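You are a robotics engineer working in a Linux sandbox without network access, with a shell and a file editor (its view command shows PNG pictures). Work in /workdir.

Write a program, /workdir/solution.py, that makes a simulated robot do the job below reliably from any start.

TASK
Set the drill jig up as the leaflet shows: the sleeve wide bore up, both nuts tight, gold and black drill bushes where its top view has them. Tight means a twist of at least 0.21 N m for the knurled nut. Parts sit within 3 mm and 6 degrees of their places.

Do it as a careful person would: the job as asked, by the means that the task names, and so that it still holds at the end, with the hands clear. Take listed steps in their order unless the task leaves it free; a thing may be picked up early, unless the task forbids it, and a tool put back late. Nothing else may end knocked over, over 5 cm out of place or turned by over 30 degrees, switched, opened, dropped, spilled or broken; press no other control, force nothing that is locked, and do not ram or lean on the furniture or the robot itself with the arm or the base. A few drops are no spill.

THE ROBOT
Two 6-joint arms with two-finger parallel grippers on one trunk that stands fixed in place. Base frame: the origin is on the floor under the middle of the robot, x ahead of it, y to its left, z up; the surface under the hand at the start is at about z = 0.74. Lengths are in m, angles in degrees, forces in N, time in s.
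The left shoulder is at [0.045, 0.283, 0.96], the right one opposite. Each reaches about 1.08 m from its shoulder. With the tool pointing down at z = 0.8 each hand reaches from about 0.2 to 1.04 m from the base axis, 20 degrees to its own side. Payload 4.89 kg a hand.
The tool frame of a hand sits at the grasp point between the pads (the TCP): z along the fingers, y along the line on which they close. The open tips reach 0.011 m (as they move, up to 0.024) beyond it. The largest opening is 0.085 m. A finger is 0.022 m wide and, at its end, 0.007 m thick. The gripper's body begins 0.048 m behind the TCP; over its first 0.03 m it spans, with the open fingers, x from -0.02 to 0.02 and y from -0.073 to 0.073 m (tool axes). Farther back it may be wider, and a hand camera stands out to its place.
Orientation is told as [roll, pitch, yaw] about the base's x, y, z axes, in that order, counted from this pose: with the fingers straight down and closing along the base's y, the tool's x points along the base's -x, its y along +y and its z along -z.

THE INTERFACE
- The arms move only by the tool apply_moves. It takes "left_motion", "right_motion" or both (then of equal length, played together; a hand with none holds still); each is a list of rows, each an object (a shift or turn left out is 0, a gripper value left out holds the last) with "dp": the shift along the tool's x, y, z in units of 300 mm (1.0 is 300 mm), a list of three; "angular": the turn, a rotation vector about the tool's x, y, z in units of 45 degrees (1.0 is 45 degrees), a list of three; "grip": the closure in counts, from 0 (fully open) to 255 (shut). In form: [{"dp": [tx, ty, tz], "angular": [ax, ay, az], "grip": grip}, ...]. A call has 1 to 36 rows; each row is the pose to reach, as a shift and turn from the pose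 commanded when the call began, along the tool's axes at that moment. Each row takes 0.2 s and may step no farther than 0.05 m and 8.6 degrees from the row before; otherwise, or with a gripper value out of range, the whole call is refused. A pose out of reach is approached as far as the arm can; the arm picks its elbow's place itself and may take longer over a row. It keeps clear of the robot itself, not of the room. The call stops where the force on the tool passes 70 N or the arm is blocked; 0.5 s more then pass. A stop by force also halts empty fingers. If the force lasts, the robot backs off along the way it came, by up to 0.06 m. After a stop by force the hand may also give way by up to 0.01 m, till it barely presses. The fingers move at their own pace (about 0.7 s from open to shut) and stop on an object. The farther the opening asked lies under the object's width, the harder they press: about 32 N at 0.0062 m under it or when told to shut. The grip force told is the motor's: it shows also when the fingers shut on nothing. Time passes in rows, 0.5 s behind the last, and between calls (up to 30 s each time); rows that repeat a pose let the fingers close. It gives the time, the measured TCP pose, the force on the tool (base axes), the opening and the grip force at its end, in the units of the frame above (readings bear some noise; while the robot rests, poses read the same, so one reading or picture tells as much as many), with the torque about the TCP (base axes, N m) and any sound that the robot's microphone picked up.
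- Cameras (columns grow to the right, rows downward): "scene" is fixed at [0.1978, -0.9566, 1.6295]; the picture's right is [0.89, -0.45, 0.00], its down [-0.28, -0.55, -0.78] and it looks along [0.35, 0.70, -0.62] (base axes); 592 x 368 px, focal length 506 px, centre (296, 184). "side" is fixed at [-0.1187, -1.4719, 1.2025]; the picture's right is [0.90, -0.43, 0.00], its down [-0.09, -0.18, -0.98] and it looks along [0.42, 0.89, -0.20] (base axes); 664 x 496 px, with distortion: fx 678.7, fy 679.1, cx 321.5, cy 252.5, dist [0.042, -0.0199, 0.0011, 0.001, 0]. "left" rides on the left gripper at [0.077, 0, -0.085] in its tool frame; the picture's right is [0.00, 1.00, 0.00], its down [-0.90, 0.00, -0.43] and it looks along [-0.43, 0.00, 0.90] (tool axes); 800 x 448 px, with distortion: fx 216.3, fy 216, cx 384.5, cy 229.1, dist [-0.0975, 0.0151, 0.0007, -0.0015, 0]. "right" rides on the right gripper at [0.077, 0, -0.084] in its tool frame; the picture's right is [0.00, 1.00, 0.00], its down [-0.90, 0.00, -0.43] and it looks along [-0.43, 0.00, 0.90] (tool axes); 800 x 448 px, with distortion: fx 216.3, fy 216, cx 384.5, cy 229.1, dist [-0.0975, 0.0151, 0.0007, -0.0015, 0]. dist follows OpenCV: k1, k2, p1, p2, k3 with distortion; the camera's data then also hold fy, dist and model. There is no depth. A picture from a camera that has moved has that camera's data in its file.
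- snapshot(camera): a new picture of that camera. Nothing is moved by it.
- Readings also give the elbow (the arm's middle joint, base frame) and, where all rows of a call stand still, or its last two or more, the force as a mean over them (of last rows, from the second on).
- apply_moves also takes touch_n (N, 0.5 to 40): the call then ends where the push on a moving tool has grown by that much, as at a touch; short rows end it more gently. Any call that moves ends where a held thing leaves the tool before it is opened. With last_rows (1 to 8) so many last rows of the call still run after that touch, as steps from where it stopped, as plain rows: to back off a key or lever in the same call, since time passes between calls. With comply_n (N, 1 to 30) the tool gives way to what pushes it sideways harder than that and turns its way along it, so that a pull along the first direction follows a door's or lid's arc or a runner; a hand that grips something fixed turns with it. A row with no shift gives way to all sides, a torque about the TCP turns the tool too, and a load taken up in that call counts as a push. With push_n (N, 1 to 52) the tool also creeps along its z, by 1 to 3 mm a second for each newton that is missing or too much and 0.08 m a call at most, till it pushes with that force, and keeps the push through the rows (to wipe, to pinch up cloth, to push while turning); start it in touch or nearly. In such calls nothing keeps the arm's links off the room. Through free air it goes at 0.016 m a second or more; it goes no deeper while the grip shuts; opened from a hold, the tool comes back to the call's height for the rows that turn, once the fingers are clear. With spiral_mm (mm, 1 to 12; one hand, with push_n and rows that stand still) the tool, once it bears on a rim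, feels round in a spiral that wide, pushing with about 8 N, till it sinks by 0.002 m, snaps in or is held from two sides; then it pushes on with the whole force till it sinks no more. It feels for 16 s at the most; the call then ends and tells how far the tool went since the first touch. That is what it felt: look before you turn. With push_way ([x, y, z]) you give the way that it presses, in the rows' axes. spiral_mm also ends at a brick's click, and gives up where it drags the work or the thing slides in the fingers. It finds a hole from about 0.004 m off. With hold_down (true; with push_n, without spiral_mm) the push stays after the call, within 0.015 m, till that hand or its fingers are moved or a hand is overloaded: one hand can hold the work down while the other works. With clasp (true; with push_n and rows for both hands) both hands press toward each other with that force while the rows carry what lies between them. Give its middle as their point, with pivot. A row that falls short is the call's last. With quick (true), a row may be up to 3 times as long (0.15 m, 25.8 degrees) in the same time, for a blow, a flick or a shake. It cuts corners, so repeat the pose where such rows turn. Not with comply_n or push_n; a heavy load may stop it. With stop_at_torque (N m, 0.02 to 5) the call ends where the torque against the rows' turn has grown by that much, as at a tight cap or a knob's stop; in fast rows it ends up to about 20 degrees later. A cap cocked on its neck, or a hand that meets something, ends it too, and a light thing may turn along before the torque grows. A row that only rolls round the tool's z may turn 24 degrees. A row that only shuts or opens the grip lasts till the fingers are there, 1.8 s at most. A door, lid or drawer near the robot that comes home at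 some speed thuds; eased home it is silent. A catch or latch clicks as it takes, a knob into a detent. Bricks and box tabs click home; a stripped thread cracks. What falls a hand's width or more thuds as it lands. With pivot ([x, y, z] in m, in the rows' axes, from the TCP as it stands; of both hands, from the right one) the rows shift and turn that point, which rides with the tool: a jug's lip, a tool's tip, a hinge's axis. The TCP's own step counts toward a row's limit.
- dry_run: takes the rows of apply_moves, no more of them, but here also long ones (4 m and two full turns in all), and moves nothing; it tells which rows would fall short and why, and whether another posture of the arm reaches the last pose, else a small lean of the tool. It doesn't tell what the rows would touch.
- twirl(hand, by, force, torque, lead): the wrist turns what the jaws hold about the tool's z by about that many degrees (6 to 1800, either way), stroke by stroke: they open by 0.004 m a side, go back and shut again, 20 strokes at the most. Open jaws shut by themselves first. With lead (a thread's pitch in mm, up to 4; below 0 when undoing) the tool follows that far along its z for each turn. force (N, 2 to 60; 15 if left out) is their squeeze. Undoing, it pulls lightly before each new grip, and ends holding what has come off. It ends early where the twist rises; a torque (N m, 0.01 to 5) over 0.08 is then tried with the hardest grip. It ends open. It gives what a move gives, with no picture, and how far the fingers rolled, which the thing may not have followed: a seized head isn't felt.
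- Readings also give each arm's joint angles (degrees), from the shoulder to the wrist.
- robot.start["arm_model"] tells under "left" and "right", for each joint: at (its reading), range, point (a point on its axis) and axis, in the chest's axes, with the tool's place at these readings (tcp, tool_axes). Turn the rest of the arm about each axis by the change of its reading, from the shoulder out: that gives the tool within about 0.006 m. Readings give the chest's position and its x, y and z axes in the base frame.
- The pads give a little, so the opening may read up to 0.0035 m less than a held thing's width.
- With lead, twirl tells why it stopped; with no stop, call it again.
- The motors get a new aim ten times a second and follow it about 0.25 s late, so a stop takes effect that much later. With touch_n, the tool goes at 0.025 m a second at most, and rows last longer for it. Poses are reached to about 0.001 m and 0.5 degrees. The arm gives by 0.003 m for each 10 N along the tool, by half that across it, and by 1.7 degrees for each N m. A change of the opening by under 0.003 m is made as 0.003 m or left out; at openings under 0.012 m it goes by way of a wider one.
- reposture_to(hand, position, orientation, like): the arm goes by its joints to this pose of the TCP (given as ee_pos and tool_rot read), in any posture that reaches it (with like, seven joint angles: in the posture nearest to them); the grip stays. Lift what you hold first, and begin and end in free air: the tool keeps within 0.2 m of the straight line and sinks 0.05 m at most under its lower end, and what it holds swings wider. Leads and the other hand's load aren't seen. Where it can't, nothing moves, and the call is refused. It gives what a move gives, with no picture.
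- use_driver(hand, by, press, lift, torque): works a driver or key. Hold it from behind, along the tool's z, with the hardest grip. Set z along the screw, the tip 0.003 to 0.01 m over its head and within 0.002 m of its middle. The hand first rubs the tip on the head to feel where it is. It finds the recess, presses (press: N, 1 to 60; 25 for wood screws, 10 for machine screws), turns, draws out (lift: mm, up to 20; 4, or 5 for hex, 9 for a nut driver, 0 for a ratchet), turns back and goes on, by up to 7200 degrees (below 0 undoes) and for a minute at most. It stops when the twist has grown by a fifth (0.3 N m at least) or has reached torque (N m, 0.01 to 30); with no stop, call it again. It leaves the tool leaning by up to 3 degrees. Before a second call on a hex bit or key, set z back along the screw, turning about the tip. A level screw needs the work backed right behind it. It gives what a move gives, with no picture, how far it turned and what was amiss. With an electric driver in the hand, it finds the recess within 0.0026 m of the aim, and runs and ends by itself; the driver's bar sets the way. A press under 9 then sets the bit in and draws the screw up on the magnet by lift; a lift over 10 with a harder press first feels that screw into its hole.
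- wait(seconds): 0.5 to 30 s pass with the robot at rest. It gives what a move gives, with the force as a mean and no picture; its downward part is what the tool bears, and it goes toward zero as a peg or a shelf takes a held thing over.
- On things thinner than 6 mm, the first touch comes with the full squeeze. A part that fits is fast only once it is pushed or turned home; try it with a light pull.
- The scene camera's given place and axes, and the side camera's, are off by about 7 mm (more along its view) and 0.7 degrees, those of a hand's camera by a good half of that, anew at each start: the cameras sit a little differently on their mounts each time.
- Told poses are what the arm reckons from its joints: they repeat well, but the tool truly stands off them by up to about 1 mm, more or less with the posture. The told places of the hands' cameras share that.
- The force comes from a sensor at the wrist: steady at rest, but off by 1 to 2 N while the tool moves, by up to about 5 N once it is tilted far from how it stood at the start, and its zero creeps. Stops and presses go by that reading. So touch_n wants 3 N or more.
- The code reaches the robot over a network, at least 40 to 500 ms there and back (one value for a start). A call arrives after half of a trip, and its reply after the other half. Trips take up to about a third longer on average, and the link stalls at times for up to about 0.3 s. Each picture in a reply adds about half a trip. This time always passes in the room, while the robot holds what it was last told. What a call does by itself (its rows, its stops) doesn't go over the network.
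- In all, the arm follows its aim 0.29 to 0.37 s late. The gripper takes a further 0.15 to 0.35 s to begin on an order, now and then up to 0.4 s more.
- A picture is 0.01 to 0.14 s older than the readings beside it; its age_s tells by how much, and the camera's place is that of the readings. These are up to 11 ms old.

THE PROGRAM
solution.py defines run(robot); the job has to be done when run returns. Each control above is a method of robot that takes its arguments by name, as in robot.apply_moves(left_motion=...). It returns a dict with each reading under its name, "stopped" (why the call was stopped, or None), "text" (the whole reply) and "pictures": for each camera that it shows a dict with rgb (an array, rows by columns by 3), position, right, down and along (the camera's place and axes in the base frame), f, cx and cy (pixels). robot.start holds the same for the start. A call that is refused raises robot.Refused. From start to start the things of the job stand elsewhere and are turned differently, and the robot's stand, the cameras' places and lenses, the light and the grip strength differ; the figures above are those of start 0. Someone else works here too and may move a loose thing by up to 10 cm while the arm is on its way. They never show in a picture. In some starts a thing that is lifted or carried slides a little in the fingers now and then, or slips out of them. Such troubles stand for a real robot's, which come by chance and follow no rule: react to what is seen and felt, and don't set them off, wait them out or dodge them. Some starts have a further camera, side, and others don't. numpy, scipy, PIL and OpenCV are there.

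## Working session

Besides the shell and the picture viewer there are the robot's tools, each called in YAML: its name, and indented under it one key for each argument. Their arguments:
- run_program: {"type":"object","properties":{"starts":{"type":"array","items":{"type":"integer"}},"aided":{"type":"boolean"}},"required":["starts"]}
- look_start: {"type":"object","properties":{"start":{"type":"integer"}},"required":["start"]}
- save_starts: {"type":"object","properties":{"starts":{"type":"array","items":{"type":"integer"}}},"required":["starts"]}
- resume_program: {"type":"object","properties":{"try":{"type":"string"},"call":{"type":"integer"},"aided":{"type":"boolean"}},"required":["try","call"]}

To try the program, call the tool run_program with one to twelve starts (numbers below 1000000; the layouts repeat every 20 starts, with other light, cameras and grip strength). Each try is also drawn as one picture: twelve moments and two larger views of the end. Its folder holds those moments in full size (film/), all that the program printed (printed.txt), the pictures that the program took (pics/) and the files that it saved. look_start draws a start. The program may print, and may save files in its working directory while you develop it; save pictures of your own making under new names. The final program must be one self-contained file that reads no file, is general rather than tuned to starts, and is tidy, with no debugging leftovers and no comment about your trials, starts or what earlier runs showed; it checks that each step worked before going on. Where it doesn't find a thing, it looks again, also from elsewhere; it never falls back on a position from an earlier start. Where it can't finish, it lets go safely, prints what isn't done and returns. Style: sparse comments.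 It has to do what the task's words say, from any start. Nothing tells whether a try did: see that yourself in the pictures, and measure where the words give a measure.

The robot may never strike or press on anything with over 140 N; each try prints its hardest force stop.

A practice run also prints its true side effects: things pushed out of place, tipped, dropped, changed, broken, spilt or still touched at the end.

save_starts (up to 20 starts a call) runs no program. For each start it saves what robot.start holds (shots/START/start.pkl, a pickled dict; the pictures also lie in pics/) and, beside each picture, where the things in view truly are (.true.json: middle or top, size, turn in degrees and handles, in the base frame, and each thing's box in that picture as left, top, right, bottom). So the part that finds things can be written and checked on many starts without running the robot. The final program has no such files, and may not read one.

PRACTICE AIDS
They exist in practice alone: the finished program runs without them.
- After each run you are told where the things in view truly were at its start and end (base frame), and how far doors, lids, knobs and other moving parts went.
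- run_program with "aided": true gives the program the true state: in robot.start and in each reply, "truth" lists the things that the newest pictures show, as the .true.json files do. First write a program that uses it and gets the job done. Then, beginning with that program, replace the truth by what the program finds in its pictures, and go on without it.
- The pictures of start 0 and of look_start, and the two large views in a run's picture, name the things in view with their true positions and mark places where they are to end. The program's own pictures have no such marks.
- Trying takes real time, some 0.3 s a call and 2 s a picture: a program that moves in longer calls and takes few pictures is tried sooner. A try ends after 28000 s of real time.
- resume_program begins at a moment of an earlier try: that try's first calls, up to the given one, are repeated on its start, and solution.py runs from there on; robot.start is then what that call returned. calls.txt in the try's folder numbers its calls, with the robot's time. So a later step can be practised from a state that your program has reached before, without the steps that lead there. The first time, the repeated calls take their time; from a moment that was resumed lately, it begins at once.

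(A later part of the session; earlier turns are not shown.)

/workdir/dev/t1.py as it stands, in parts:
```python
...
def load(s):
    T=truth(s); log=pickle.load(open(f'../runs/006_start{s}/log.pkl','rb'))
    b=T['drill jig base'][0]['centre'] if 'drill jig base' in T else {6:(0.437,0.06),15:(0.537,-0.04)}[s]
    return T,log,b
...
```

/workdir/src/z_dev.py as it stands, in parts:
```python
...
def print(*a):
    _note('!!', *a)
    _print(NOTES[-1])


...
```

```bash
cd /workdir; ls runs/; ls runs/007_start15; cat runs/007_start15/notes.txt | cut -c1-260; echo; cat runs/007_start14/notes.txt | cut -c1-200
```

```text
002_start0
003_start0
004_start0
005_start0
006_start12
006_start13
006_start15
006_start16
006_start17
006_start6
007_start0
007_start1
007_start14
007_start15
calls.txt
film
film.png
log.pkl
notes.txt
pics
printed.txt
solution.py
#18 37s feel right -0.5
#39 80s feel left 0.7
#52 106s update 8 5.2s holder [0.597, -0.34, 0.75] t0 q0.00; sleeve [0.332, 0.274, 0.757] t0 q0.91; pillar [0.615, -0.279, 0.779] t0 q0.87; pillar [0.618, -0.319, 0.779] t0 q0.80; spacer [0.417, 0.122, 0.757] t0 q0.79; spacer [0.348, -0.003, 0.757] t0 q0.79; p
#58 122s update 2 0.3s 
#58 122s PLAN sleeve q0.96 err[0.9, -0.1, 0.4] tilt0/0 left [0.0, 0.0, -60.0] [0.0, 0.0, -60.0] seat
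#60 126s  sighted sleeve [-1.0, 0.8, 0.0] err[-0.1, 0.8, 0.4] tilt0/0
#67 141s  hold err[-0.8, 0.9, -0.1] tilt0/0 [0.0, 0.0, 0.0]
#70 148s  insert down[-0.4, 0.4, 0.1]
#73 152s  sighted sleeve [0.0, 1.0, 0.0] err[0.4, 2.0, 0.8] tilt0/0
#79 166s update 2 0.4s gold bush [0.509, -0.257, 0.749] t90 q0.99
#79 166s PLAN pillar q0.84 err[0.2, 0.1, -0.1] tilt0/0 right [0.0, 0.0, -60.0] [0.0, 0.0, -59.9] seat
#81 169s  sighted pillar [-0.2, 0.8, 0.0] err[0.1, 0.9, -0.1] tilt0/0
#88 181s  hold err[-0.7, 0.4, 0.1] tilt0/0 [0.0, 0.0, 0.0]
#92 190s  insert touch[-0.3, -0.5, 0.2]
#95 193s  sighted pillar [0.2, 0.0, 0.0] err[0.2, 0.7, -0.5] tilt0/0
#99 199s update 2 0.5s 
#99 199s PLAN pillar q0.87 err[0.1, -0.1, -0.1] tilt0/0 right [0.0, 0.0, -60.0] [0.0, 0.0, -59.9] seat
#101 203s  sighted pillar [0.2, 1.0, 0.0] err[0.3, 0.9, -0.1] tilt0/0
#108 217s  hold err[0.0, 0.7, -0.4] tilt0/0 [0.0, 0.0, 0.0]
#110 223s  insert down[-0.2, -0.5, 0.1]
#113 227s  sighted pillar [0.4, 0.3, 0.0] err[0.2, 1.0, -0.5] tilt0/0
#117 232s update 2 0.3s 
#117 232s PLAN spacer q0.86 err[0.3, 0.2, 0.4] tilt0/0 right [0.0, 0.0, 60.0] [0.0, 0.0, 90.1] seat
#121 238s  sighted spacer NO err[22.3, 59.2, 0.4] tilt0/0
#121 238s !! Trying again: the spacer is no longer where it was.
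#128 250s update 2 0.3s spacer [0.325, -0.06, 0.757] t0 q0.82
#132 256s update 2 0.3s 
#132 256s PLAN spacer q0.86 err[0.4, 0.9, 0.4] tilt0/0 right [0.0, 0.0, -60.0] [0.0, 0.0, -89.9] seat
#134 259s  sighted spacer [-0.1, -0.2, 0.0] err[0.3, 0.7, 0.4] tilt0/0
#142 272s  hold err[-0.0, 0.3, -0.1] tilt0/0 [0.0, 0.0, 0.0]
#146 284s  insert down[0.2, -0.1, 0.4]
#149 288s  sighted spacer [0.8, 0.2, 0.0] err[-0.3, 0.8, 0.0] tilt0/0
#155 300s update 2 0.2s 
#155 300s PLAN spacer q0.81 err[0.3, -0.2, 0.4] tilt0/0 left [0.0, 0.0, 60.0] [0.0, 0.0, 90.0] seat
#158 305s  sighted spacer [-0.6, -0.5, 0.0] err[-0.3, -0.7, 0.4] tilt0/0
#167 319s  hold err[0.6, -1.4, 0.1] tilt0/0 [0.0, 0.0, 0.0]
#170 330s  insert down[-0.3, -0.2, -0.4]
#173 333s  sighted spacer [-0.3, -0.9, 0.0] err[0.1, -0.9, 0.8] tilt0/0
#177 340s update 2 0.2s 
#177 340s PLAN plate q0.00 err[-0.2, -0.4, -0.1] tilt0/0 left [0.0, 0.0, 58.2] [0.0, 0.0, 90.0] seat
#179 343s  sighted plate [-0.1, -0.2, 0.0] err[-0.3, -0.6, -0.1] tilt0/0
#186 356s  hold err[0.0, -0.5, -0.2] tilt0/0 [0.0, 0.0, 0.0]
#190 366s  insert down[0.5, -0.2, -0.3]
#193 370s  sighted plate [0.5, -0.4, 0.0] err[0.9, -0.4, 0.3] tilt0/0
#199 382s update 2 0.4s gold bush [0.512, -0.258, 0.753] t0 q0.84
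#199 382s PLAN washer q0.99 err[0.2, 1.0, -0.1] tilt0/0 right [0.0, 0.0, 0.0] [0.0, 0.0, -74.9] seat
#201 385s  sighted washer [-0.2, 0.1, 0.0] err[0.0, 1.1, -0.1] tilt0/0
#209 399s  hold err[-0.2, -0.3, -0.4] tilt0/1 [0.0, 0.0, 0.0]
#213 408s  insert touch[0.2, -0.2, 2.2]
#216 411s  sighted washer [0.9, 0.3, 0.0] err[-0.2, 1.0, -0.5] tilt0/0
#220 417s update 2 0.3s 
#220 417s PLAN washer q0.99 err[-0.2, 1.3, -0.1] tilt0/0 right [0.0, 0.0, 0.0] [0.0, 0.0, 75.1] seat
#222 419s  sighted washer [0.1, 0.1, 0.0] err[-0.1, 1.3, -0.1] tilt0/0
#230 435s  hold err[-0.7, 0.5, 0.7] tilt0/0 [0.0, 0.0, 0.0]
#232 441s  insert down[0.0, 0.0, 1.2]
#235 445s  sighted washer [0.4, -0.0, 0.0] err[0.2, 0.7, -0.5] tilt0/0
#239 451s update 2 0.2s 
#239 451s PLAN nut q0.99 err[-0.5, 0.9, -0.6] tilt0/0 right [0.0, 0.0, 0.0] [0.0, 0.0, 0.1] seat
#241 454s  sighted nut [-0.0, 0.3, 0.0] err[-0.5, 1.3, -0.6] tilt0/0
#248 467s  hold err[-0.1, 0.1, -0.6] tilt0/1 [0.0, 0.0, 0.0]
#252 474s  insert touch[-0.4, -0.5, 0.2]
#261 655s feel right -0.2
#261 655s  twirl (1030.0, 0.8538, '') (900.0, 0.8509, '') (253.0, 0.8508, 'the twist at the wrist rose to the torqu')
#265 662s update 2 0.1s 
#265 662s PLAN nut q0.99 err[-0.2, 0.3, -0.6] tilt0/0 right [0.0, 0.0, -15.0] [0.0, 0.0, -14.9] seat
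#267 664s  sighted nut [0.0, 0.3, 0.0] err[-0.2, 0.6, -0.6] tilt0/0
#274 678s  hold err[-0.6, 0.2, -0.9] tilt0/1 [0.0, 0.0, 0.0]
#278 689s  insert touch[0.2, 0.0, 2.7] spiral[-0.1, -0.7, -0.5]
#286 871s feel right -0.1
#286 871s  twirl (1010.0, 0.853, '') (900.0, 0.8512, '') (253.0, 0.8505, 'the twist at the wrist rose to the torqu')
#296 901s feel right -0.1
#296 901s  twirl (0.0, 0.848, 'the twist at the wrist rose to the torqu')
#300 908s update 2 0.3s 
#300 908s PLAN black bush q0.88 err[0.8, 0.3, -0.1] tilt0/0 right [0.0, 0.0, -60.0] [0.0, 0.0, -59.9] seat
#302 911s  sighted black bush [-1.0, 0.3, 0.0] err[-0.2, 0.6, -0.1] tilt0/0
#311 925s  hold err[-0.8, 0.8, 0.2] tilt0/0 [0.0, 0.0, 0.0]
#315 934s  insert down[0.0, 0.3, 0.6]
#318 938s  sighted black bush [0.8, 0.5, 0.0] err[-0.3, 1.2, -0.5] tilt0/0
#322 944s update 2 0.6s gold bush [0.51, -0.257, 0.749] t90 q0.74; gold bush [0.489, -0.242, 0.753] t0 q0.97
#322 944s PLAN gold bush q0.74 err[0.7, -0.4, -0.6] tilt90/90 right [-0.0, 0.0, -22.9] [0.0, 0.0, -30.0] table t90
#324 947s  sighted gold bush same err[0.7, -0.4, -0.6] tilt90/90
#341 976s update 2 0.2s gold bush [0.393, -0.173, 0.749] t90 q0.85
#341 976s PLAN gold bush q0.85 err[0.1, 1.0, -0.6] tilt90/90 right [-0.0, -40.1, -31.4] [0.0, 50.0, -75.0] table t0
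#343 980s  sighted gold bush same err[0.1, 1.0, -0.6] tilt90/90
#360 1011s update 2 0.3s 
#360 1011s PLAN gold bush q0.97 err[0.3, -0.1, -0.1] tilt0/0 right [0.0, 0.0, 60.0] [0.0, 0.0, 60.1] seat
#362 1016s  sighted gold bush [-0.8, -0.1, 0.0] err[-0.6, -0.1, -0.1] tilt0/0
#371 1030s  hold err[0.1, 0.8, -0.2] tilt0/0 [0.0, 0.0, 0.0]
#373 1036s  insert down[0.1, -0.1, 0.9]
#376 1040s  sighted gold bush [0.3, 0.4, 0.0] err[0.2, 1.0, -0.5] tilt0/0
#380 1046s update 2 0.2s 
#380 1046s PLAN gold bush q0.97 err[0.6, 0.9, -0.1] tilt0/0 right [0.0, 0.0, 45.0] [0.0, 0.0, 45.1] seat
#383 1050s  sighted gold bush [-0.7, -0.5, 0.0] err[-0.1, 0.3, -0.1] tilt0/0
#392 1065s  hold err[-0.4, -0.2, 0.2] tilt0/0 [0.0, 0.0, 0.0]
#396 1073s  insert down[-0.0, 0.2, 1.0]
#399 1077s  sighted gold bush [0.3, 0.1, 0.0] err[0.2, 0.8, -0.5] tilt0/0
#403 1083s update 2 0.3s 
#403 1083s PLAN black bush q0.91 err[0.3, 0.5, -0.1] tilt0/0 right [0.0, 0.0, -30.0] [0.0, 0.0, -74.9] seat
#405 1086s  sighted black bush [-0.8, 0.3, 0.0] err[-0.5, 0.8, -0.1] tilt0/0
#414 1102s  hold err[-0.5, 0.5, -0.4] tilt0/0 [0.0, 0.0, 0.0]
#416 1108s  insert down[-0.3, 0.4, 0.7]
#419 1112s  sighted black bush [0.3, 0.3, 0.0] err[0.1, 1.0, -0.5] tilt0/0
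#424 1123s end

#18 37s feel right -0.7
#40 78s feel left 0.1
#53 102s update 8 5.6s holder [0.435, -0.268, 0.749] t0 q0.00; sleeve [0.401, 0.185, 0.757] t0 q0.88; pillar [0.451, -0.243, 0.778] t0 q0.83; pillar [0.442, -0.204, 0.778] t0 q0.73; spacer [0.54, 0.16
#59 119s update 2 0.4s  STRAY black bush [0.29, 0.117, 0.752]
#59 119s PLAN sleeve q0.96 err[0.4, 0.2, -0.2] tilt0/0 left [0.0, 0.0, -60.0] [0.0, 0.0, -60.0] seat
#61 122s  sighted sleeve [-0.2, 1.0, 0.0] err[0.2, 1.2, -0.2] tilt0/0
#70 137s  hold err[-0.1, 1.1, -0.8] tilt0/0 [0.0, 0.0, 0.0]
#74 145s  insert touch[-0.5, 0.1, 1.9]
#77 148s  sighted sleeve [0.4, 0.7, 0.0] err[0.8, 0.8, -0.2] tilt0/0
#83 159s update 2 0.3s  STRAY black bush [0.29, 0.117, 0.752]
#83 159s PLAN pillar q0.95 err[-2.0, 0.6, -0.7] tilt0/0 right [0.0, 0.0, -60.0] [0.0, 0.0, -59.9] seat
#85 163s  sighted pillar [0.1, 0.1, 0.0] err[-1.9, 0.7, -0.7] tilt0/0
#94 176s  hold err[-1.4, 0.4, -0.5] tilt0/0 [0.0, 0.0, 0.0]
#96 182s  insert down[0.5, -0.0, 0.1]
#99 186s  sighted pillar [-0.3, 0.2, 0.0] err[-1.4, 0.4, -0.7] tilt0/0
#103 191s update 2 0.3s  STRAY black bush [0.29, 0.117, 0.752]
#103 191s PLAN pillar q0.95 err[-1.0, -0.5, -0.7] tilt0/0 right [0.0, 0.0, -60.0] [0.0, 0.0, -59.9] seat
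#106 196s  sighted pillar [-0.1, 0.6, 0.0] err[-1.0, 0.1, -0.7] tilt0/0
#115 211s  hold err[-0.9, -0.1, -0.5] tilt0/0 [0.0, 0.0, 0.0]
#117 217s  insert down[0.1, 0.3, -0.4]
#120 220s  sighted pillar [0.1, -0.6, 0.0] err[-1.3, -0.4, -0.7] tilt0/0
#126 233s update 2 0.2s  STRAY black bush [0.29, 0.117, 0.752]
#126 233s PLAN spacer q0.90 err[0.2, -0.1, -0.2] tilt0/0 left [0.0, 0.0, 60.0] [0.0, 0.0, 90.0] seat
#130 238s  sighted spacer [-0.2, -0.3, 0.0] err[0.0, -0.4, -0.2] tilt0/0
#139 252s  hold err[-0.2, -0.4, -1.3] tilt0/0 [0.0, 0.0, 0.0]
#143 263s  insert down[-0.2, -0.2, -0.0]
#146 267s  sighted spacer [0.4, -0.6, 0.0] err[0.8, -0.5, -0.2] tilt0/0
#150 273s update 2 0.2s 
#150 273s PLAN spacer q0.93 err[0.9, 0.2, -0.2] tilt0/0 left [0.0, 0.0, 60.0] [0.0, 0.0, 90.0] seat
#153 278s  sighted spacer [-0.2, -0.4, 0.0] err[0.6, -0.2, -0.2] tilt0/0
#162 292s  hold err[0.1, -0.7, -0.8] tilt0/0 [0.0, 0.0, 0.0]
#164 301s  insert touch[-0.2, -0.2, -0.1]
#167 305s  sighted spacer [0.7, -0.8, 0.0] err[0.2, -0.8, -0.2] tilt0/0
#171 310s update 2 0.2s 
#171 310s PLAN plate q0.00 err[-0.1, -0.2, -0.7] tilt0/0 left [0.0, 0.0, 5.4] [0.0, 0.0, 90.0] seat
#173 312s  sighted plate [-0.2, -0.3, 0.0] err[-0.3, -0.5, -0.7] tilt0/0
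#182 330s  hold err[0.3, 0.7, -1.3] tilt0/1 [0.0, 0.0, 0.0]
#187 342s  insert touch[0.1, 0.6, 6.3] spiral[-0.2, 0.8, -0.4]
#190 345s  sighted plate [0.7, 0.3, 0.0] err[0.1, 0.3, -0.7] tilt1/0
#196 356s update 2 0.3s 
#196 356s PLAN washer q0.99 err[-1.5, 1.1, -0.7] tilt0/0 right [0.0, 0.0, 15.0] [0.0, 0.0, 75.1] seat
#198 358s  sighted washer [-0.3, -0.1, 0.0] err[-1.8, 1.0, -0.7] tilt0/0
#204 369s  hold err[-0.3, -0.2, -0.6] tilt0/1 [0.0, 0.0, 0.0]
#208 377s  insert touch[0.5, -0.0, 1.5]
#211 381s  sighted washer [0.5, 0.5, 0.0] err[-0.6, -0.3, -0.7] tilt0/0
#215 386s update 2 0.2s 
#215 386s PLAN washer q0.99 err[-1.6, 1.3, -0.7] tilt0/0 right [0.0, 0.0, 15.0] [0.0, 0.0, 75.1] seat
#218 390s  sighted washer [-0.1, -0.3, 0.0] err[-1.6, 1.1, -0.7] tilt0/0
#226 404s  hold err[-0.4, -0.8, -0.9] tilt0/1 [0.0, 0.0, 0.0]
#228 410s  insert down[0.3, 0.0, 1.0]
#231 413s  sighted washer [0.4, 0.1, 0.0] err[-0.9, 0.3, -0.7] tilt0/0
#235 419s update 2 0.3s 
#235 419s PLAN nut q0.99 err[-1.4, -0.3, -1.2] tilt0/0 right [0.0, 0.0, 0.0] [0.0, 0.0, 0.1] seat
#237 421s  sighted nut [0.5, 0.2, 0.0] err[-0.9, -0.1, -1.2] tilt0/0
#246 436s  hold err[-1.4, -0.3, -1.5] tilt0/0 [0.0, 0.0, 0.0]
#249 442s  insert touch[0.2, -0.2, -0.9]
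#257 616s feel right -0.2
#257 616s  twirl (1020.0, 0.8512, '') (900.0, 0.8492, '') (265.0, 0.849, 'the twist at the wrist rose to the torqu')
#261 623s update 2 0.1s 
#261 623s PLAN nut q0.98 err[-1.6, 0.4, -1.2] tilt0/0 right [0.0, 0.0, 0.0] [0.0, 0.0, 0.1] seat
#263 625s  sighted nut [-0.0, -0.1, 0.0] err[-1.6, 0.3, -1.2] tilt0/0
#271 639s  hold err[-0.9, -0.0, -0.4] tilt0/1 [0.0, 0.0, 0.0]
#273 644s  insert touch[-0.2, -0.5, -0.4]
#281 820s feel right -0.2
#281 820s  twirl (1010.0, 0.8524, '') (900.0, 0.8497, '') (267.0, 0.8494, 'the twist at the wrist rose to the torqu')
#292 894s feel right -0.1
#292 894s  twirl (547.0, 0.8468, 'the twist at the wrist rose to the torqu')
#296 900s update 2 0.5s 
#296 900s PLAN black bush q0.90 err[-0.4, 0.6, -0.7] tilt0/0 right [0.0, 0.0, -60.0] [0.0, 0.0, -59.9] seat
#298 904s  sighted black bush [-0.4, 0.4, 0.0] err[-0.7, 1.0, -0.7] tilt0/0
#307 918s  hold err[-0.8, -0.2, -0.8] tilt0/0 [0.0, 0.0, 0.0]
#311 926s  insert down[0.7, -0.0, 0.7]
#314 929s  sighted black bush [0.4, 0.0, 0.0] err[-1.8, 0.2, -0.7] tilt0/0
#318 935s update 2 0.3s 
#318 935s PLAN gold bush q0.95 err[-1.4, 0.5, -0.7] tilt0/0 right [0.0, 0.0, 0.0] [0.0, 0.0, 60.1] seat
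#320 938s  sighted gold bush [-0.4, -0.1, 0.0] err[-1.7, 0.4, -0.7] tilt0/0
#327 949s  hold err[-0.7, -0.4, -0.2] tilt0/1 [0.0, 0.0, 0.0]
#331 957s  insert down[0.4, -0.1, 0.4]
#334 961s  sighted gold bush [0.6, 0.5, 0.0] err[-0.7, 0.6, -0.7] tilt0/0
#338 966s update 2 0.1s 
#338 966s PLAN gold bush q0.93 err[-0.3, 0.4, -0.7] tilt0/0 right [0.0, 0.0, 45.0] [0.0, 0.0, 45.1] seat
#340 969s  sighted gold bush [-0.3, -0.0, 0.0] err[-0.5, 0.4, -0.7] tilt0/0
#349 984s  hold err[-0.1, 0.1, -0.4] tilt0/0 [0.0, 0.0, 0.0]
#353 991s  insert down[0.9, 0.4, 0.3]
#356 995s  sighted gold bush [0.1, 0.6, 0.0] err[-1.1, 0.8, -0.7] tilt0/0
#360 1000s update 2 0.2s 
#360 1000s PLAN black bush q0.91 err[-0.5, -0.0, -0.7] tilt0/0 right [0.0, 0.0, -60.0] [0.0, 0.0, -74.9] seat
#362 1003s  sighted black bush [-0.8, 0.2, 0.0] err[-1.3, 0.2, -0.7] tilt0/0
#371 1018s  hold err[-1.4, 0.7, -0.6] tilt0/1 [0.0, 0.0, 0.0]
#375 1026s  insert down[0.2, 0.4, 0.5]
#378 1029s  sighted black bush [0.2, 0.3, 0.0] err[-1.1, 0.5, -0.7] tilt0/0
#383 1040s end
```

```bash
cd /workdir; cat runs/007_start1/notes.txt | cut -c1-240; cat dev/dbg.py; cat dev/mont.py
```

```text
#18 44s feel right 0.1
#39 97s feel left -0.5
#52 129s update 8 4.9s holder [0.677, -0.264, 0.75] t0 q0.00; sleeve [0.476, 0.022, 0.757] t0 q0.96; pillar [0.701, -0.245, 0.779] t0 q0.89; pillar [0.701, -0.204, 0.779] t0 q0.76; spacer [0.578, 0.322, 0.757] t0 q0.92; spacer [0.517, 0.202
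#56 143s update 2 0.4s 
#56 143s PLAN sleeve q0.99 err[-0.1, -0.8, 0.3] tilt0/0 right [0.0, 0.0, -60.0] [0.0, 0.0, -60.0] seat
#58 148s  sighted sleeve [-0.0, 1.3, 0.0] err[-0.1, 0.5, 0.3] tilt0/0
#66 165s  hold err[-0.0, 0.9, -0.2] tilt0/0 [0.0, 0.0, 0.0]
#69 179s  insert touch[0.1, 1.0, 3.8] spiral[-1.1, 1.3, -0.9]
#72 183s  sighted sleeve [-0.3, 1.2, 0.0] err[-0.3, 0.9, 0.6] tilt1/0
#77 192s update 2 0.3s 
#77 192s PLAN pillar q0.88 err[-0.5, -0.8, -0.2] tilt0/0 right [0.0, 0.0, -60.0] [0.0, 0.0, -60.0] seat
#79 197s  sighted pillar [0.2, 0.4, 0.0] err[-0.3, -0.4, -0.2] tilt0/0
#86 211s  hold err[0.3, -0.8, 0.3] tilt0/1 [0.0, 0.0, 0.0]
#89 220s  insert down[-0.2, 0.2, -0.1]
#92 224s  sighted pillar [0.1, -0.4, 0.0] err[0.2, -0.6, 0.1] tilt0/0
#96 232s update 2 0.3s 
#96 232s PLAN pillar q0.88 err[-0.2, -0.8, -0.2] tilt0/0 right [0.0, 0.0, 60.0] [0.0, 0.0, 60.0] seat
#98 237s  sighted pillar [0.5, 0.6, 0.0] err[0.3, -0.2, -0.2] tilt0/0
#105 253s  hold err[0.3, -0.3, -0.1] tilt0/0 [0.0, 0.0, 0.0]
#109 264s  insert down[0.2, 0.1, -0.3]
#112 268s  sighted pillar [0.4, -0.1, 0.0] err[0.5, -0.3, 0.1] tilt0/0
#118 284s update 2 0.2s 
#118 284s PLAN spacer q0.88 err[0.0, 0.7, 0.3] tilt0/0 left [0.0, 0.0, 60.0] [0.0, 0.0, 90.0] seat
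#120 288s  sighted spacer [-0.1, -0.6, 0.0] err[-0.1, 0.1, 0.3] tilt0/0
#129 307s  hold err[-0.2, -0.8, -0.1] tilt0/0 [0.0, 0.0, 0.0]
#133 321s  insert down[0.2, -0.4, 0.2]
#136 326s  sighted spacer [-0.2, -0.0, 0.0] err[-0.5, -0.6, 0.1] tilt0/0
#140 334s update 2 0.2s 
#140 334s PLAN spacer q0.95 err[-0.2, 0.5, 0.3] tilt0/0 left [0.0, 0.0, 60.0] [0.0, 0.0, 90.0] seat
#142 338s  sighted spacer [0.4, -0.5, 0.0] err[0.1, -0.1, 0.3] tilt0/0
#151 357s  hold err[0.5, -1.0, -0.5] tilt0/1 [0.0, 0.0, 0.0]
#155 371s  insert down[0.4, -0.4, 0.1]
#158 376s  sighted spacer [0.4, 0.4, 0.0] err[0.2, -0.2, 0.1] tilt0/0
#162 384s update 2 0.2s 
#162 384s PLAN plate q0.00 err[-0.1, 0.1, -0.2] tilt0/0 left [0.0, 0.0, -49.3] [0.0, 0.0, -90.0] seat
#164 388s  sighted plate [-0.2, 0.0, 0.0] err[-0.3, 0.2, -0.2] tilt0/0
#173 408s  hold err[0.1, 0.5, -0.5] tilt0/0 [0.0, 0.0, 0.0]
#177 419s  insert down[0.8, -0.3, 0.4]
#180 424s  sighted plate [0.2, -0.0, 0.0] err[-0.0, 0.4, -0.4] tilt0/0
#186 440s update 2 0.3s 
#186 440s PLAN washer q0.98 err[0.3, -0.6, -0.2] tilt0/0 right [0.0, 0.0, 0.0] [0.0, 0.0, -75.0] seat
#188 444s  sighted washer [-0.2, -0.0, 0.0] err[0.1, -0.6, -0.2] tilt0/0
#196 461s  hold err[0.5, 0.4, 0.3] tilt0/1 [0.0, 0.0, 0.0]
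#200 472s  insert down[-0.1, 0.1, 0.4]
#203 476s  sighted washer [-0.0, -0.4, 0.0] err[0.0, 0.3, 0.1] tilt0/0
#207 484s update 2 0.3s 
#207 484s PLAN washer q0.99 err[-0.2, -0.4, -0.2] tilt0/0 right [0.0, 0.0, 0.0] [0.0, 0.0, -75.0] seat
#209 487s  sighted washer [0.1, 0.1, 0.0] err[-0.1, -0.3, -0.2] tilt0/0
#217 505s  hold err[0.1, 0.6, 0.0] tilt0/1 [0.0, 0.0, 0.0]
#220 514s  insert touch[0.2, 0.5, 1.6]
#223 518s  sighted washer [-0.1, 0.1, 0.0] err[-0.0, -0.2, 0.1] tilt0/0
#227 526s update 2 0.2s 
#227 526s PLAN nut q0.99 err[0.3, -0.2, -0.7] tilt0/0 right [0.0, 0.0, -15.0] [0.0, 0.0, -15.0] seat
#229 530s  sighted nut [-0.0, -0.2, 0.0] err[0.3, -0.3, -0.7] tilt0/0
#238 550s  hold err[0.3, 0.6, -0.8] tilt0/1 [0.0, 0.0, 0.0]
#242 559s  insert touch[0.0, 0.3, -0.4]
#250 744s feel right -0.3
#250 744s  twirl (1020.0, 0.8523, '') (900.0, 0.8492, '') (296.0, 0.848, 'the twist at the wrist rose to the torqu')
#254 753s update 2 0.1s 
#254 753s PLAN nut q0.98 err[-0.1, -0.8, -0.7] tilt0/0 right [0.0, 0.0, 0.0] [0.0, 0.0, 0.0] seat
#256 756s  sighted nut [0.1, 0.0, 0.0] err[-0.0, -0.7, -0.7] tilt0/0
#263 774s  hold err[0.3, 0.6, 0.0] tilt0/0 [0.0, 0.0, 0.0]
#267 783s  insert touch[-0.2, 0.6, -0.4]
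#275 968s feel right -0.1
#275 968s  twirl (1020.0, 0.8538, '') (910.0, 0.851, '') (270.0, 0.8507, 'the twist at the wrist rose to the torqu')
#284 1039s feel right -0.3
#284 1039s  twirl (391.0, 0.8475, 'the twist at the wrist rose to the torqu')
#288 1047s update 2 0.5s 
#288 1047s PLAN black bush q0.94 err[0.0, -0.2, -0.2] tilt0/0 right [0.0, 0.0, 0.0] [0.0, 0.0, -60.0] seat
#290 1050s  sighted black bush [-1.2, -0.0, 0.0] err[-1.1, -0.2, -0.2] tilt0/0
#296 1063s !! Trying again: the fingers did not close on the black bush.
#304 1078s update 2 0.5s black bush [0.79, -0.181, 0.749] t90 q0.94
#308 1086s update 2 0.2s 
#308 1086s PLAN black bush q0.95 err[-0.3, -0.8, -0.7] tilt90/90 right [0.0, -0.0, -42.1] [0.0, 0.0, -30.0] table t90
#311 1092s  sighted black bush same err[-0.3, -0.8, -0.7] tilt90/90
#326 1124s update 2 0.2s 
#326 1124s PLAN black bush q0.92 err[-0.3, -0.7, -0.7] tilt90/90 right [-0.0, -40.0, -31.1] [0.0, 50.0, -45.0] table t0
#328 1128s  sighted black bush same err[-0.3, -0.7, -0.7] tilt90/90
#343 1164s update 2 0.2s 
#343 1164s PLAN black bush q0.92 err[0.4, -0.3, 0.0] tilt0/0 right [-0.0, 0.3, -60.3] [0.0, 0.0, -60.0] seat
#345 1170s  sighted black bush [-0.3, 0.7, 0.0] err[0.2, 0.4, 0.0] tilt0/0
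#352 1185s  hold err[0.8, -0.2, 0.0] tilt0/0 [0.0, 0.0, 0.0]
#354 1193s  insert down[0.3, 0.4, 0.7]
#357 1197s  sighted black bush [0.8, -0.3, 0.0] err[0.9, -0.6, 0.1] tilt0/0
#361 1205s update 2 0.3s 
#361 1205s PLAN gold bush q0.97 err[-0.0, -0.6, -0.2] tilt0/0 right [0.0, 0.0, 75.0] [0.0, 0.0, 60.0] seat
#363 1210s  sighted gold bush [-0.5, -0.4, 0.0] err[-0.5, -1.0, -0.2] tilt0/0
#370 1227s  hold err[-0.5, -0.6, 0.1] tilt0/0 [0.0, 0.0, 0.0]
#374 1238s  insert down[-0.1, -0.3, 0.1]
#377 1242s  sighted gold bush [0.0, -0.4, 0.0] err[0.1, -0.6, 0.1] tilt0/0
#381 1250s update 2 0.1s 
#381 1250s PLAN gold bush q0.95 err[0.3, -0.9, -0.2] tilt0/0 right [0.0, 0.0, 45.0] [0.0, 0.0, 45.0] seat
#383 1254s  sighted gold bush [-0.7, -0.2, 0.0] err[-0.3, -1.1, -0.2] tilt0/0
#392 1274s  hold err[-0.4, -0.7, 0.3] tilt0/1 [0.0, 0.0, 0.0]
#396 1284s  insert down[0.2, 0.3, 0.3]
#399 1289s  sighted gold bush [0.1, -0.2, 0.0] err[-0.8, -0.4, 0.1] tilt0/0
#403 1297s update 2 0.2s 
#403 1297s PLAN black bush q0.94 err[0.6, 0.1, -0.2] tilt0/0 right [0.0, 0.0, -60.0] [0.0, 0.0, -75.0] seat
#405 1302s  sighted black bush [-0.2, -0.2, 0.0] err[0.4, -0.2, -0.2] tilt0/0
#413 1321s  hold err[-0.1, -0.2, 0.1] tilt0/0 [0.0, 0.0, 0.0]
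#417 1331s  insert down[-0.1, -0.3, -0.2]
#420 1336s  sighted black bush [-0.2, -0.1, 0.0] err[-0.1, -0.4, 0.1] tilt0/0
#425 1350s end
from sol import *
def strip(th,views,others=(),n=6,size=130):
    out=[]
    vs=sorted([v for v in views if v.sample(v.clear,th.centre[None])[0]>.1],key=lambda v:norm(v.pose()[0]-th.centre))[:n]
    for v in vs:
        c=v.project(th.centre[None])[0]; h=max(14,1.5*np.abs(v.project(th.skin)-c).max()); k=size/(2*h)
        M=np.array([[k,0,size/2-k*c[0]],[0,k,size/2-k*c[1]]])
        a=cv2.warpAffine(v.rgb,M,(size,size),flags=cv2.INTER_CUBIC).clip(0,255).astype(np.uint8)
        b=np.dstack([(cv2.warpAffine(v.maps[th.kind.material],M,(size,size))+1)*110]*3).astype(np.uint8)
        m=Match(th,[v],others)
        for _,p,w in m.samples:
            for q in (v.project(th.world(p))-c)*k+size/2:
                if 0<=q[0]<size-1 and 0<=q[1]<size-1: b[int(round(q[1])),int(round(q[0]))]=(255,0,0)
        for q in (v.project(th.world(th.kind.outline[0]))-c)*k+size/2:
            if 0<=q[0]<size-1 and 0<=q[1]<size-1: a[int(round(q[1])),int(round(q[0]))]=(0,255,255)
        cv2.putText(b,f'{m.quality():.2f}',(2,10),0,.35,(0,255,0)); cv2.putText(a,th.kind.name,(2,10),0,.35,(0,255,0))
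        out+=[a,b]
    out+=[np.zeros((size,size,3),np.uint8)]*(2*n-len(out))
    return np.hstack(out)
def save(rows,f='/workdir/dev/m.png'): cv2.imwrite(f,np.vstack(rows)[...,::-1])
import sys,cv2,numpy as np
# mont.py out cols scale rot files...
out,cols,scale,rot=sys.argv[1],int(sys.argv[2]),float(sys.argv[3]),int(sys.argv[4])
ims=[]
for f in sys.argv[5:]:
    im=cv2.imread(f)
    if rot: im=cv2.rotate(im,cv2.ROTATE_180)
    im=cv2.resize(im,None,fx=scale,fy=scale,interpolation=cv2.INTER_CUBIC if scale>1 else cv2.INTER_AREA)
    cv2.putText(im,f.split('/')[-1] if 'shots' not in f else f,(5,15),0,0.5,(0,255,255),1)
    ims.append(im)
h=max(i.shape[0] for i in ims); w=max(i.shape[1] for i in ims)
rows=-(-len(ims)//cols)
W=np.zeros((rows*h,cols*w,3),np.uint8)
for i,im in enumerate(ims): W[i//cols*h:i//cols*h+im.shape[0],i%cols*w:i%cols*w+im.shape[1]]=im
cv2.imwrite(out,W)
```

```bash
cd /workdir; python3 - <<'E'
import pickle,numpy as np
for s in (14,1,15,0):
    d=pickle.load(open(f'runs/007_start{s}/log.pkl','rb'))
    print('=====',s)
    for i,(n,kw,r) in enumerate(d['log']):
        if n=='twirl':
            print(i,r['t'],r.get('fingers rolled'),r['right_ee_pos'],r['right_tool_rot'],r['right_width'],r['right_force'],r['right_torque'],r['stopped'])
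            if s==14: print('   ',[l for l in r['text'].split('\n') if not l.startswith(('left','right','chest','t:'))])
E
cat runs/007_start14/printed.txt; sed -n 280,300p runs/007_start14/calls.txt | cut -c1-200
```

```text
===== 14
250 506.7 1020.0 [0.4861, -0.0421, 0.8512] [-0.2, 0.0, -120.2] 0.0448 [0.3, 0.0, -1.1] [0.0, 0.04, 0.01] None
    ['fingers rolled: 1020.0', 'strokes: 7']
251 568.6 900.0 [0.4856, -0.0428, 0.8492] [0.5, -0.2, -119.9] 0.0448 [0.2, 0.5, -0.9] [-0.09, 0.04, 0.01] None
    ['fingers rolled: 900.0', 'strokes: 6']
252 605.5 265.0 [0.4862, -0.042, 0.849] [-0.3, -0.5, 15.8] 0.0448 [0.2, 0.4, -0.8] [-0.08, 0.01, 0.02] the twist at the wrist rose to the torque asked for
    ['fingers rolled: 265.0', 'strokes: 4', 'stopped: the twist at the wrist rose to the torque asked for']
274 709.3 1010.0 [0.4859, 0.0615, 0.8524] [0.6, -0.8, -109.7] 0.0448 [0.6, 0.6, -0.6] [-0.12, 0.1, 0.01] None
    ['fingers rolled: 1010.0', 'strokes: 7']
275 773.2 900.0 [0.4863, 0.062, 0.8497] [-0.4, -1.0, -110.3] 0.0448 [0.6, 0.4, -0.8] [-0.11, 0.11, 0.01] None
    ['fingers rolled: 900.0', 'strokes: 6']
276 809.4 267.0 [0.4864, 0.0621, 0.8494] [-0.7, 0.3, 11.0] 0.0448 [0.9, 0.3, -0.5] [-0.1, 0.12, 0.0] the twist at the wrist rose to the torque asked for
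    ['fingers rolled: 267.0', 'strokes: 4', 'stopped: the twist at the wrist rose to the torque asked for']
287 883.5 547.0 [0.4859, -0.0422, 0.8468] [0.2, 0.4, 44.2] 0.0448 [0.6, 0.5, -1.0] [-0.14, 0.1, -0.01] the twist at the wrist rose to the torque asked for
    ['fingers rolled: 547.0', 'strokes: 6', 'stopped: the twist at the wrist rose to the torque asked for']
===== 1
243 625.9 1020.0 [0.6366, -0.0917, 0.8523] [0.9, 0.0, -133.9] 0.0449 [1.2, -0.6, -0.6] [0.09, 0.18, -0.01] None
244 691.9 900.0 [0.6368, -0.0917, 0.8492] [0.0, -0.1, -133.3] 0.0449 [1.1, -0.3, -1.0] [0.04, 0.16, 0.0] None
245 731.2 296.0 [0.6378, -0.092, 0.848] [-0.2, -0.6, -24.1] 0.0449 [0.9, -0.3, -0.6] [0.05, 0.11, 0.01] the twist at the wrist rose to the torque asked for
268 850.0 1020.0 [0.6373, 0.0121, 0.8538] [-0.8, 0.2, -119.4] 0.0449 [1.4, -0.5, -0.4] [0.07, 0.18, 0.0] None
269 915.2 910.0 [0.6368, 0.0118, 0.851] [-0.2, 0.1, -128.8] 0.0449 [1.2, -0.8, -0.7] [0.11, 0.15, 0.01] None
270 953.8 270.0 [0.637, 0.012, 0.8507] [0.4, -0.1, 7.2] 0.0449 [1.3, -0.9, -0.2] [0.12, 0.18, 0.0] the twist at the wrist rose to the torque asked for
279 1026.2 391.0 [0.6371, -0.0917, 0.8475] [0.0, 0.0, 16.8] 0.0449 [1.8, -0.9, -0.8] [0.12, 0.24, 0.0] the twist at the wrist rose to the torque asked for
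===== 15
253 540.6 1030.0 [0.5367, -0.0918, 0.8538] [-0.3, -0.1, -129.9] 0.0444 [0.9, 0.3, -0.3] [-0.05, 0.13, 0.0] None
254 606.4 900.0 [0.5367, -0.0917, 0.8509] [-0.6, -0.5, -129.7] 0.0444 [0.7, 0.2, -0.7] [-0.02, 0.1, 0.01] None
255 643.1 253.0 [0.5361, -0.0922, 0.8508] [0.5, 0.2, 28.6] 0.0444 [0.5, 0.6, -0.3] [-0.09, 0.06, 0.01] the twist at the wrist rose to the torque asked for
279 755.5 1010.0 [0.5364, 0.0116, 0.853] [0.0, -0.7, -125.1] 0.0449 [0.1, 0.4, 0.0] [-0.06, 0.02, 0.01] None
280 821.1 900.0 [0.5367, 0.0119, 0.8512] [-0.7, -0.6, -125.1] 0.0449 [0.3, 0.4, -0.3] [-0.07, 0.04, 0.01] None
281 859.2 253.0 [0.5364, 0.0123, 0.8505] [-0.1, 0.9, 11.3] 0.0449 [0.4, 0.1, -0.6] [-0.02, 0.06, 0.0] the twist at the wrist rose to the torque asked for
291 890.9 0.0 [0.537, -0.0911, 0.848] [0.2, -0.2, 55.5] 0.0444 [0.6, -0.1, -0.5] [-0.01, 0.09, 0.0] the twist at the wrist rose to the torque asked for
===== 0
272 647.7 1030.0 [0.6372, -0.0924, 0.852] [-0.2, 0.8, -130.4] 0.0448 [0.3, -0.1, 0.3] [0.02, 0.04, 0.0] None
273 711.5 900.0 [0.6366, -0.0926, 0.8501] [0.6, 1.2, -130.6] 0.0448 [0.2, 0.5, 0.6] [-0.08, 0.02, 0.0] None
274 748.7 267.0 [0.6369, -0.0922, 0.8492] [0.3, -1.4, 4.7] 0.0445 [-0.4, 0.6, 0.6] [-0.07, -0.06, -0.01] the twist at the wrist rose to the torque asked for
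327 907.6 1050.0 [0.6372, 0.0118, 0.8528] [0.2, 0.0, -119.9] 0.0448 [0.4, -0.5, 0.7] [0.07, 0.05, 0.0] None
328 970.4 910.0 [0.6377, 0.0121, 0.8506] [-0.7, -0.7, -129.6] 0.0448 [0.1, 0.2, 0.8] [-0.03, 0.01, 0.01] None
329 1005.6 203.0 [0.6374, 0.0119, 0.8497] [0.0, 0.7, 2.7] 0.0445 [0.4, 0.4, 1.0] [-0.06, 0.05, 0.0] the twist at the wrist rose to the torque asked for
340 1039.1 0.0 [0.6369, -0.0925, 0.8468] [0.0, -0.2, 49.4] 0.0445 [0.0, 0.4, 0.9] [-0.06, 0.0, 0.0] the twist at the wrist rose to the torque asked for
#383 1040s end
280 819.2 s apply_moves
281 820.5 s apply_moves
282 822.6 s apply_moves
283 823.7 s apply_moves
284 825.0 s apply_moves
285 826.0 s apply_moves
286 828.5 s apply_moves
287 883.5 s twirl
288 885.2 s apply_moves
289 887.6 s apply_moves
290 888.7 s apply_moves
291 892.5 s apply_moves
292 893.8 s apply_moves
293 897.5 s apply_moves
294 897.6 s snapshot
295 899.9 s apply_moves
296 900.0 s snapshot
297 903.6 s apply_moves
298 903.7 s snapshot
299 904.9 s apply_moves
300 906.0 s apply_moves
```

```bash
cd /workdir; cat > dev/lg.py <<'E'
import pickle,sys,numpy as np
d=pickle.load(open(f'runs/{sys.argv[1]}/log.pkl','rb'))
a,b=int(sys.argv[2]),int(sys.argv[3]); key=sys.argv[4] if len(sys.argv)>4 else None
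side='right'
for i,(n,kw,r) in enumerate(d['log']):
    for s in ('left','right'):
        if s+'_motion' in kw or kw.get('hand')==s or kw.get('camera')==s: side=s
    if a<=i<=b:
        o={k:v for k,v in kw.items() if 'motion' not in k}
        rows=kw.get(side+'_motion') or []
        if 'refused' in r: print(i,n,r); continue
        print(i,r['t'],n[:5],side[0],len(rows),rows[-1].get('grip','') if rows else '',o if n!='snapshot' else '',r[side+'_ee_pos'],r[side+'_tool_rot'],r[side+'_width'],r[side+'_force'],(r['stopped'] or '')[:90],r.get('sound',''),r.get('heard',''))
        if key and r.get('truth'):
            print('      ',[(np.round(t['centre'],4).tolist(),t['tilt']) for t in r['truth'] if key in t['name']])
E
python3 dev/lg.py 007_start1 285 304 bush; python3 - <<'E'
import pickle,collections
for s in (14,1,15,0):
    d=pickle.load(open(f'/workdir/runs/007_start{s}/log.pkl','rb'))
    keys=collections.Counter(k for n,kw,r in d['log'] for k in r if not k.startswith(('left','right')))
    print(keys)
    for i,(n,kw,r) in enumerate(d['log']):
        for l in r.get('text','').split('\n'):
            if any(w in l for w in ('sound','heard','thud','click','crack')) and not l.startswith('truth'): print(s,i,l[:150])
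E
```

```text
285 1043.2 apply r 14 0 {} [0.8979, -0.1696, 0.8756] [-0.3, 0.0, 0.2] 0.0852 [1.3, -0.9, -0.6]   
       [([0.641, -0.379, 0.753], 0), ([0.475, -0.354, 0.753], 0), ([0.856, -0.24, 0.753], 0), ([0.664, -0.47, 0.753], 0)]
Counter({'stopped': 384, 'text': 384, 'truth': 384, 'pictures': 384, 't': 298, 'chest position': 298, 'chest axes': 298, 'taken': 86, 'fingers rolled': 7, 'strokes': 7, 'stopped in row 13 (right hand)': 2, 'stopped in row 16 (right hand)': 2, 'arm_model': 1, 'stopped in row 19 (right hand)': 1, 'stopped in row 18 (left hand)': 1, 'stopped in row 19 (left hand)': 1, 'stopped in row 36 (left hand)': 1, 'stopped in row 20 (left hand)': 1, 'the left tool went since the first touch': 1, 'stopped in row 3 (left hand)': 1, 'stopped in row 20 (right hand)': 1, 'stopped in row 15 (right hand)': 1})
Counter({'stopped': 426, 'text': 426, 'truth': 426, 'pictures': 426, 't': 329, 'chest position': 329, 'chest axes': 329, 'taken': 97, 'fingers rolled': 7, 'strokes': 7, 'stopped in row 17 (right hand)': 3, 'stopped in row 19 (right hand)': 2, 'stopped in row 13 (right hand)': 2, 'arm_model': 1, 'stopped in row 20 (left hand)': 1, 'the right tool went since the first touch': 1, 'stopped in row 3 (right hand)': 1, 'stopped in row 20 (right hand)': 1, 'stopped in row 16 (right hand)': 1, 'stopped in row 15 (right hand)': 1})
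Counter({'stopped': 425, 'text': 425, 'truth': 425, 'pictures': 425, 't': 328, 'chest position': 328, 'chest axes': 328, 'taken': 97, 'fingers rolled': 7, 'strokes': 7, 'stopped in row 15 (right hand)': 3, 'stopped in row 20 (right hand)': 2, 'stopped in row 17 (right hand)': 2, 'arm_model': 1, 'stopped in row 18 (right hand)': 1, 'stopped in row 18 (left hand)': 1, 'stopped in row 12 (right hand)': 1, 'stopped in row 11 (right hand)': 1, 'the right tool went since the first touch': 1, 'stopped in row 3 (right hand)': 1})
Counter({'stopped': 1624, 'text': 1624, 'truth': 1624, 'pictures': 1624, 't': 1012, 'chest position': 1012, 'chest axes': 1012, 'taken': 612, 'fingers rolled': 7, 'strokes': 7, 'the left tool went since the first touch': 4, 'stopped in row 3 (left hand)': 2, 'stopped in row 19 (left hand)': 2, 'stopped in row 12 (right hand)': 2, 'stopped in row 15 (right hand)': 2, 'the right tool went since the first touch': 2, 'stopped in row 3 (right hand)': 2, 'arm_model': 1, 'stopped in row 19 (right hand)': 1, 'stopped in row 18 (left hand)': 1, 'stopped in row 14 (left hand)': 1, 'stopped in row 20 (right hand)': 1, 'stopped in row 5 (right hand)': 1, 'stopped in row 2 (right hand)': 1, 'stopped in row 13 (right hand)': 1, 'stopped in row 16 (right hand)': 1, 'stopped in row 17 (right hand)': 1})Traceback (most recent call last):
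  File "/workdir/dev/lg.py", line 12, in <module>
    print(i,r['t'],n[:5],side[0],len(rows),rows[-1].get('grip','') if rows else '',o if n!='snapshot' else '',r[side+'_ee_pos'],r[side+'_tool_rot'],r[side+'_width'],r[side+'_force'],(r['stopped'] or '')[:90],r.get('sound',''),r.get('heard',''))
            ~^^^^^
KeyError: 't'
```

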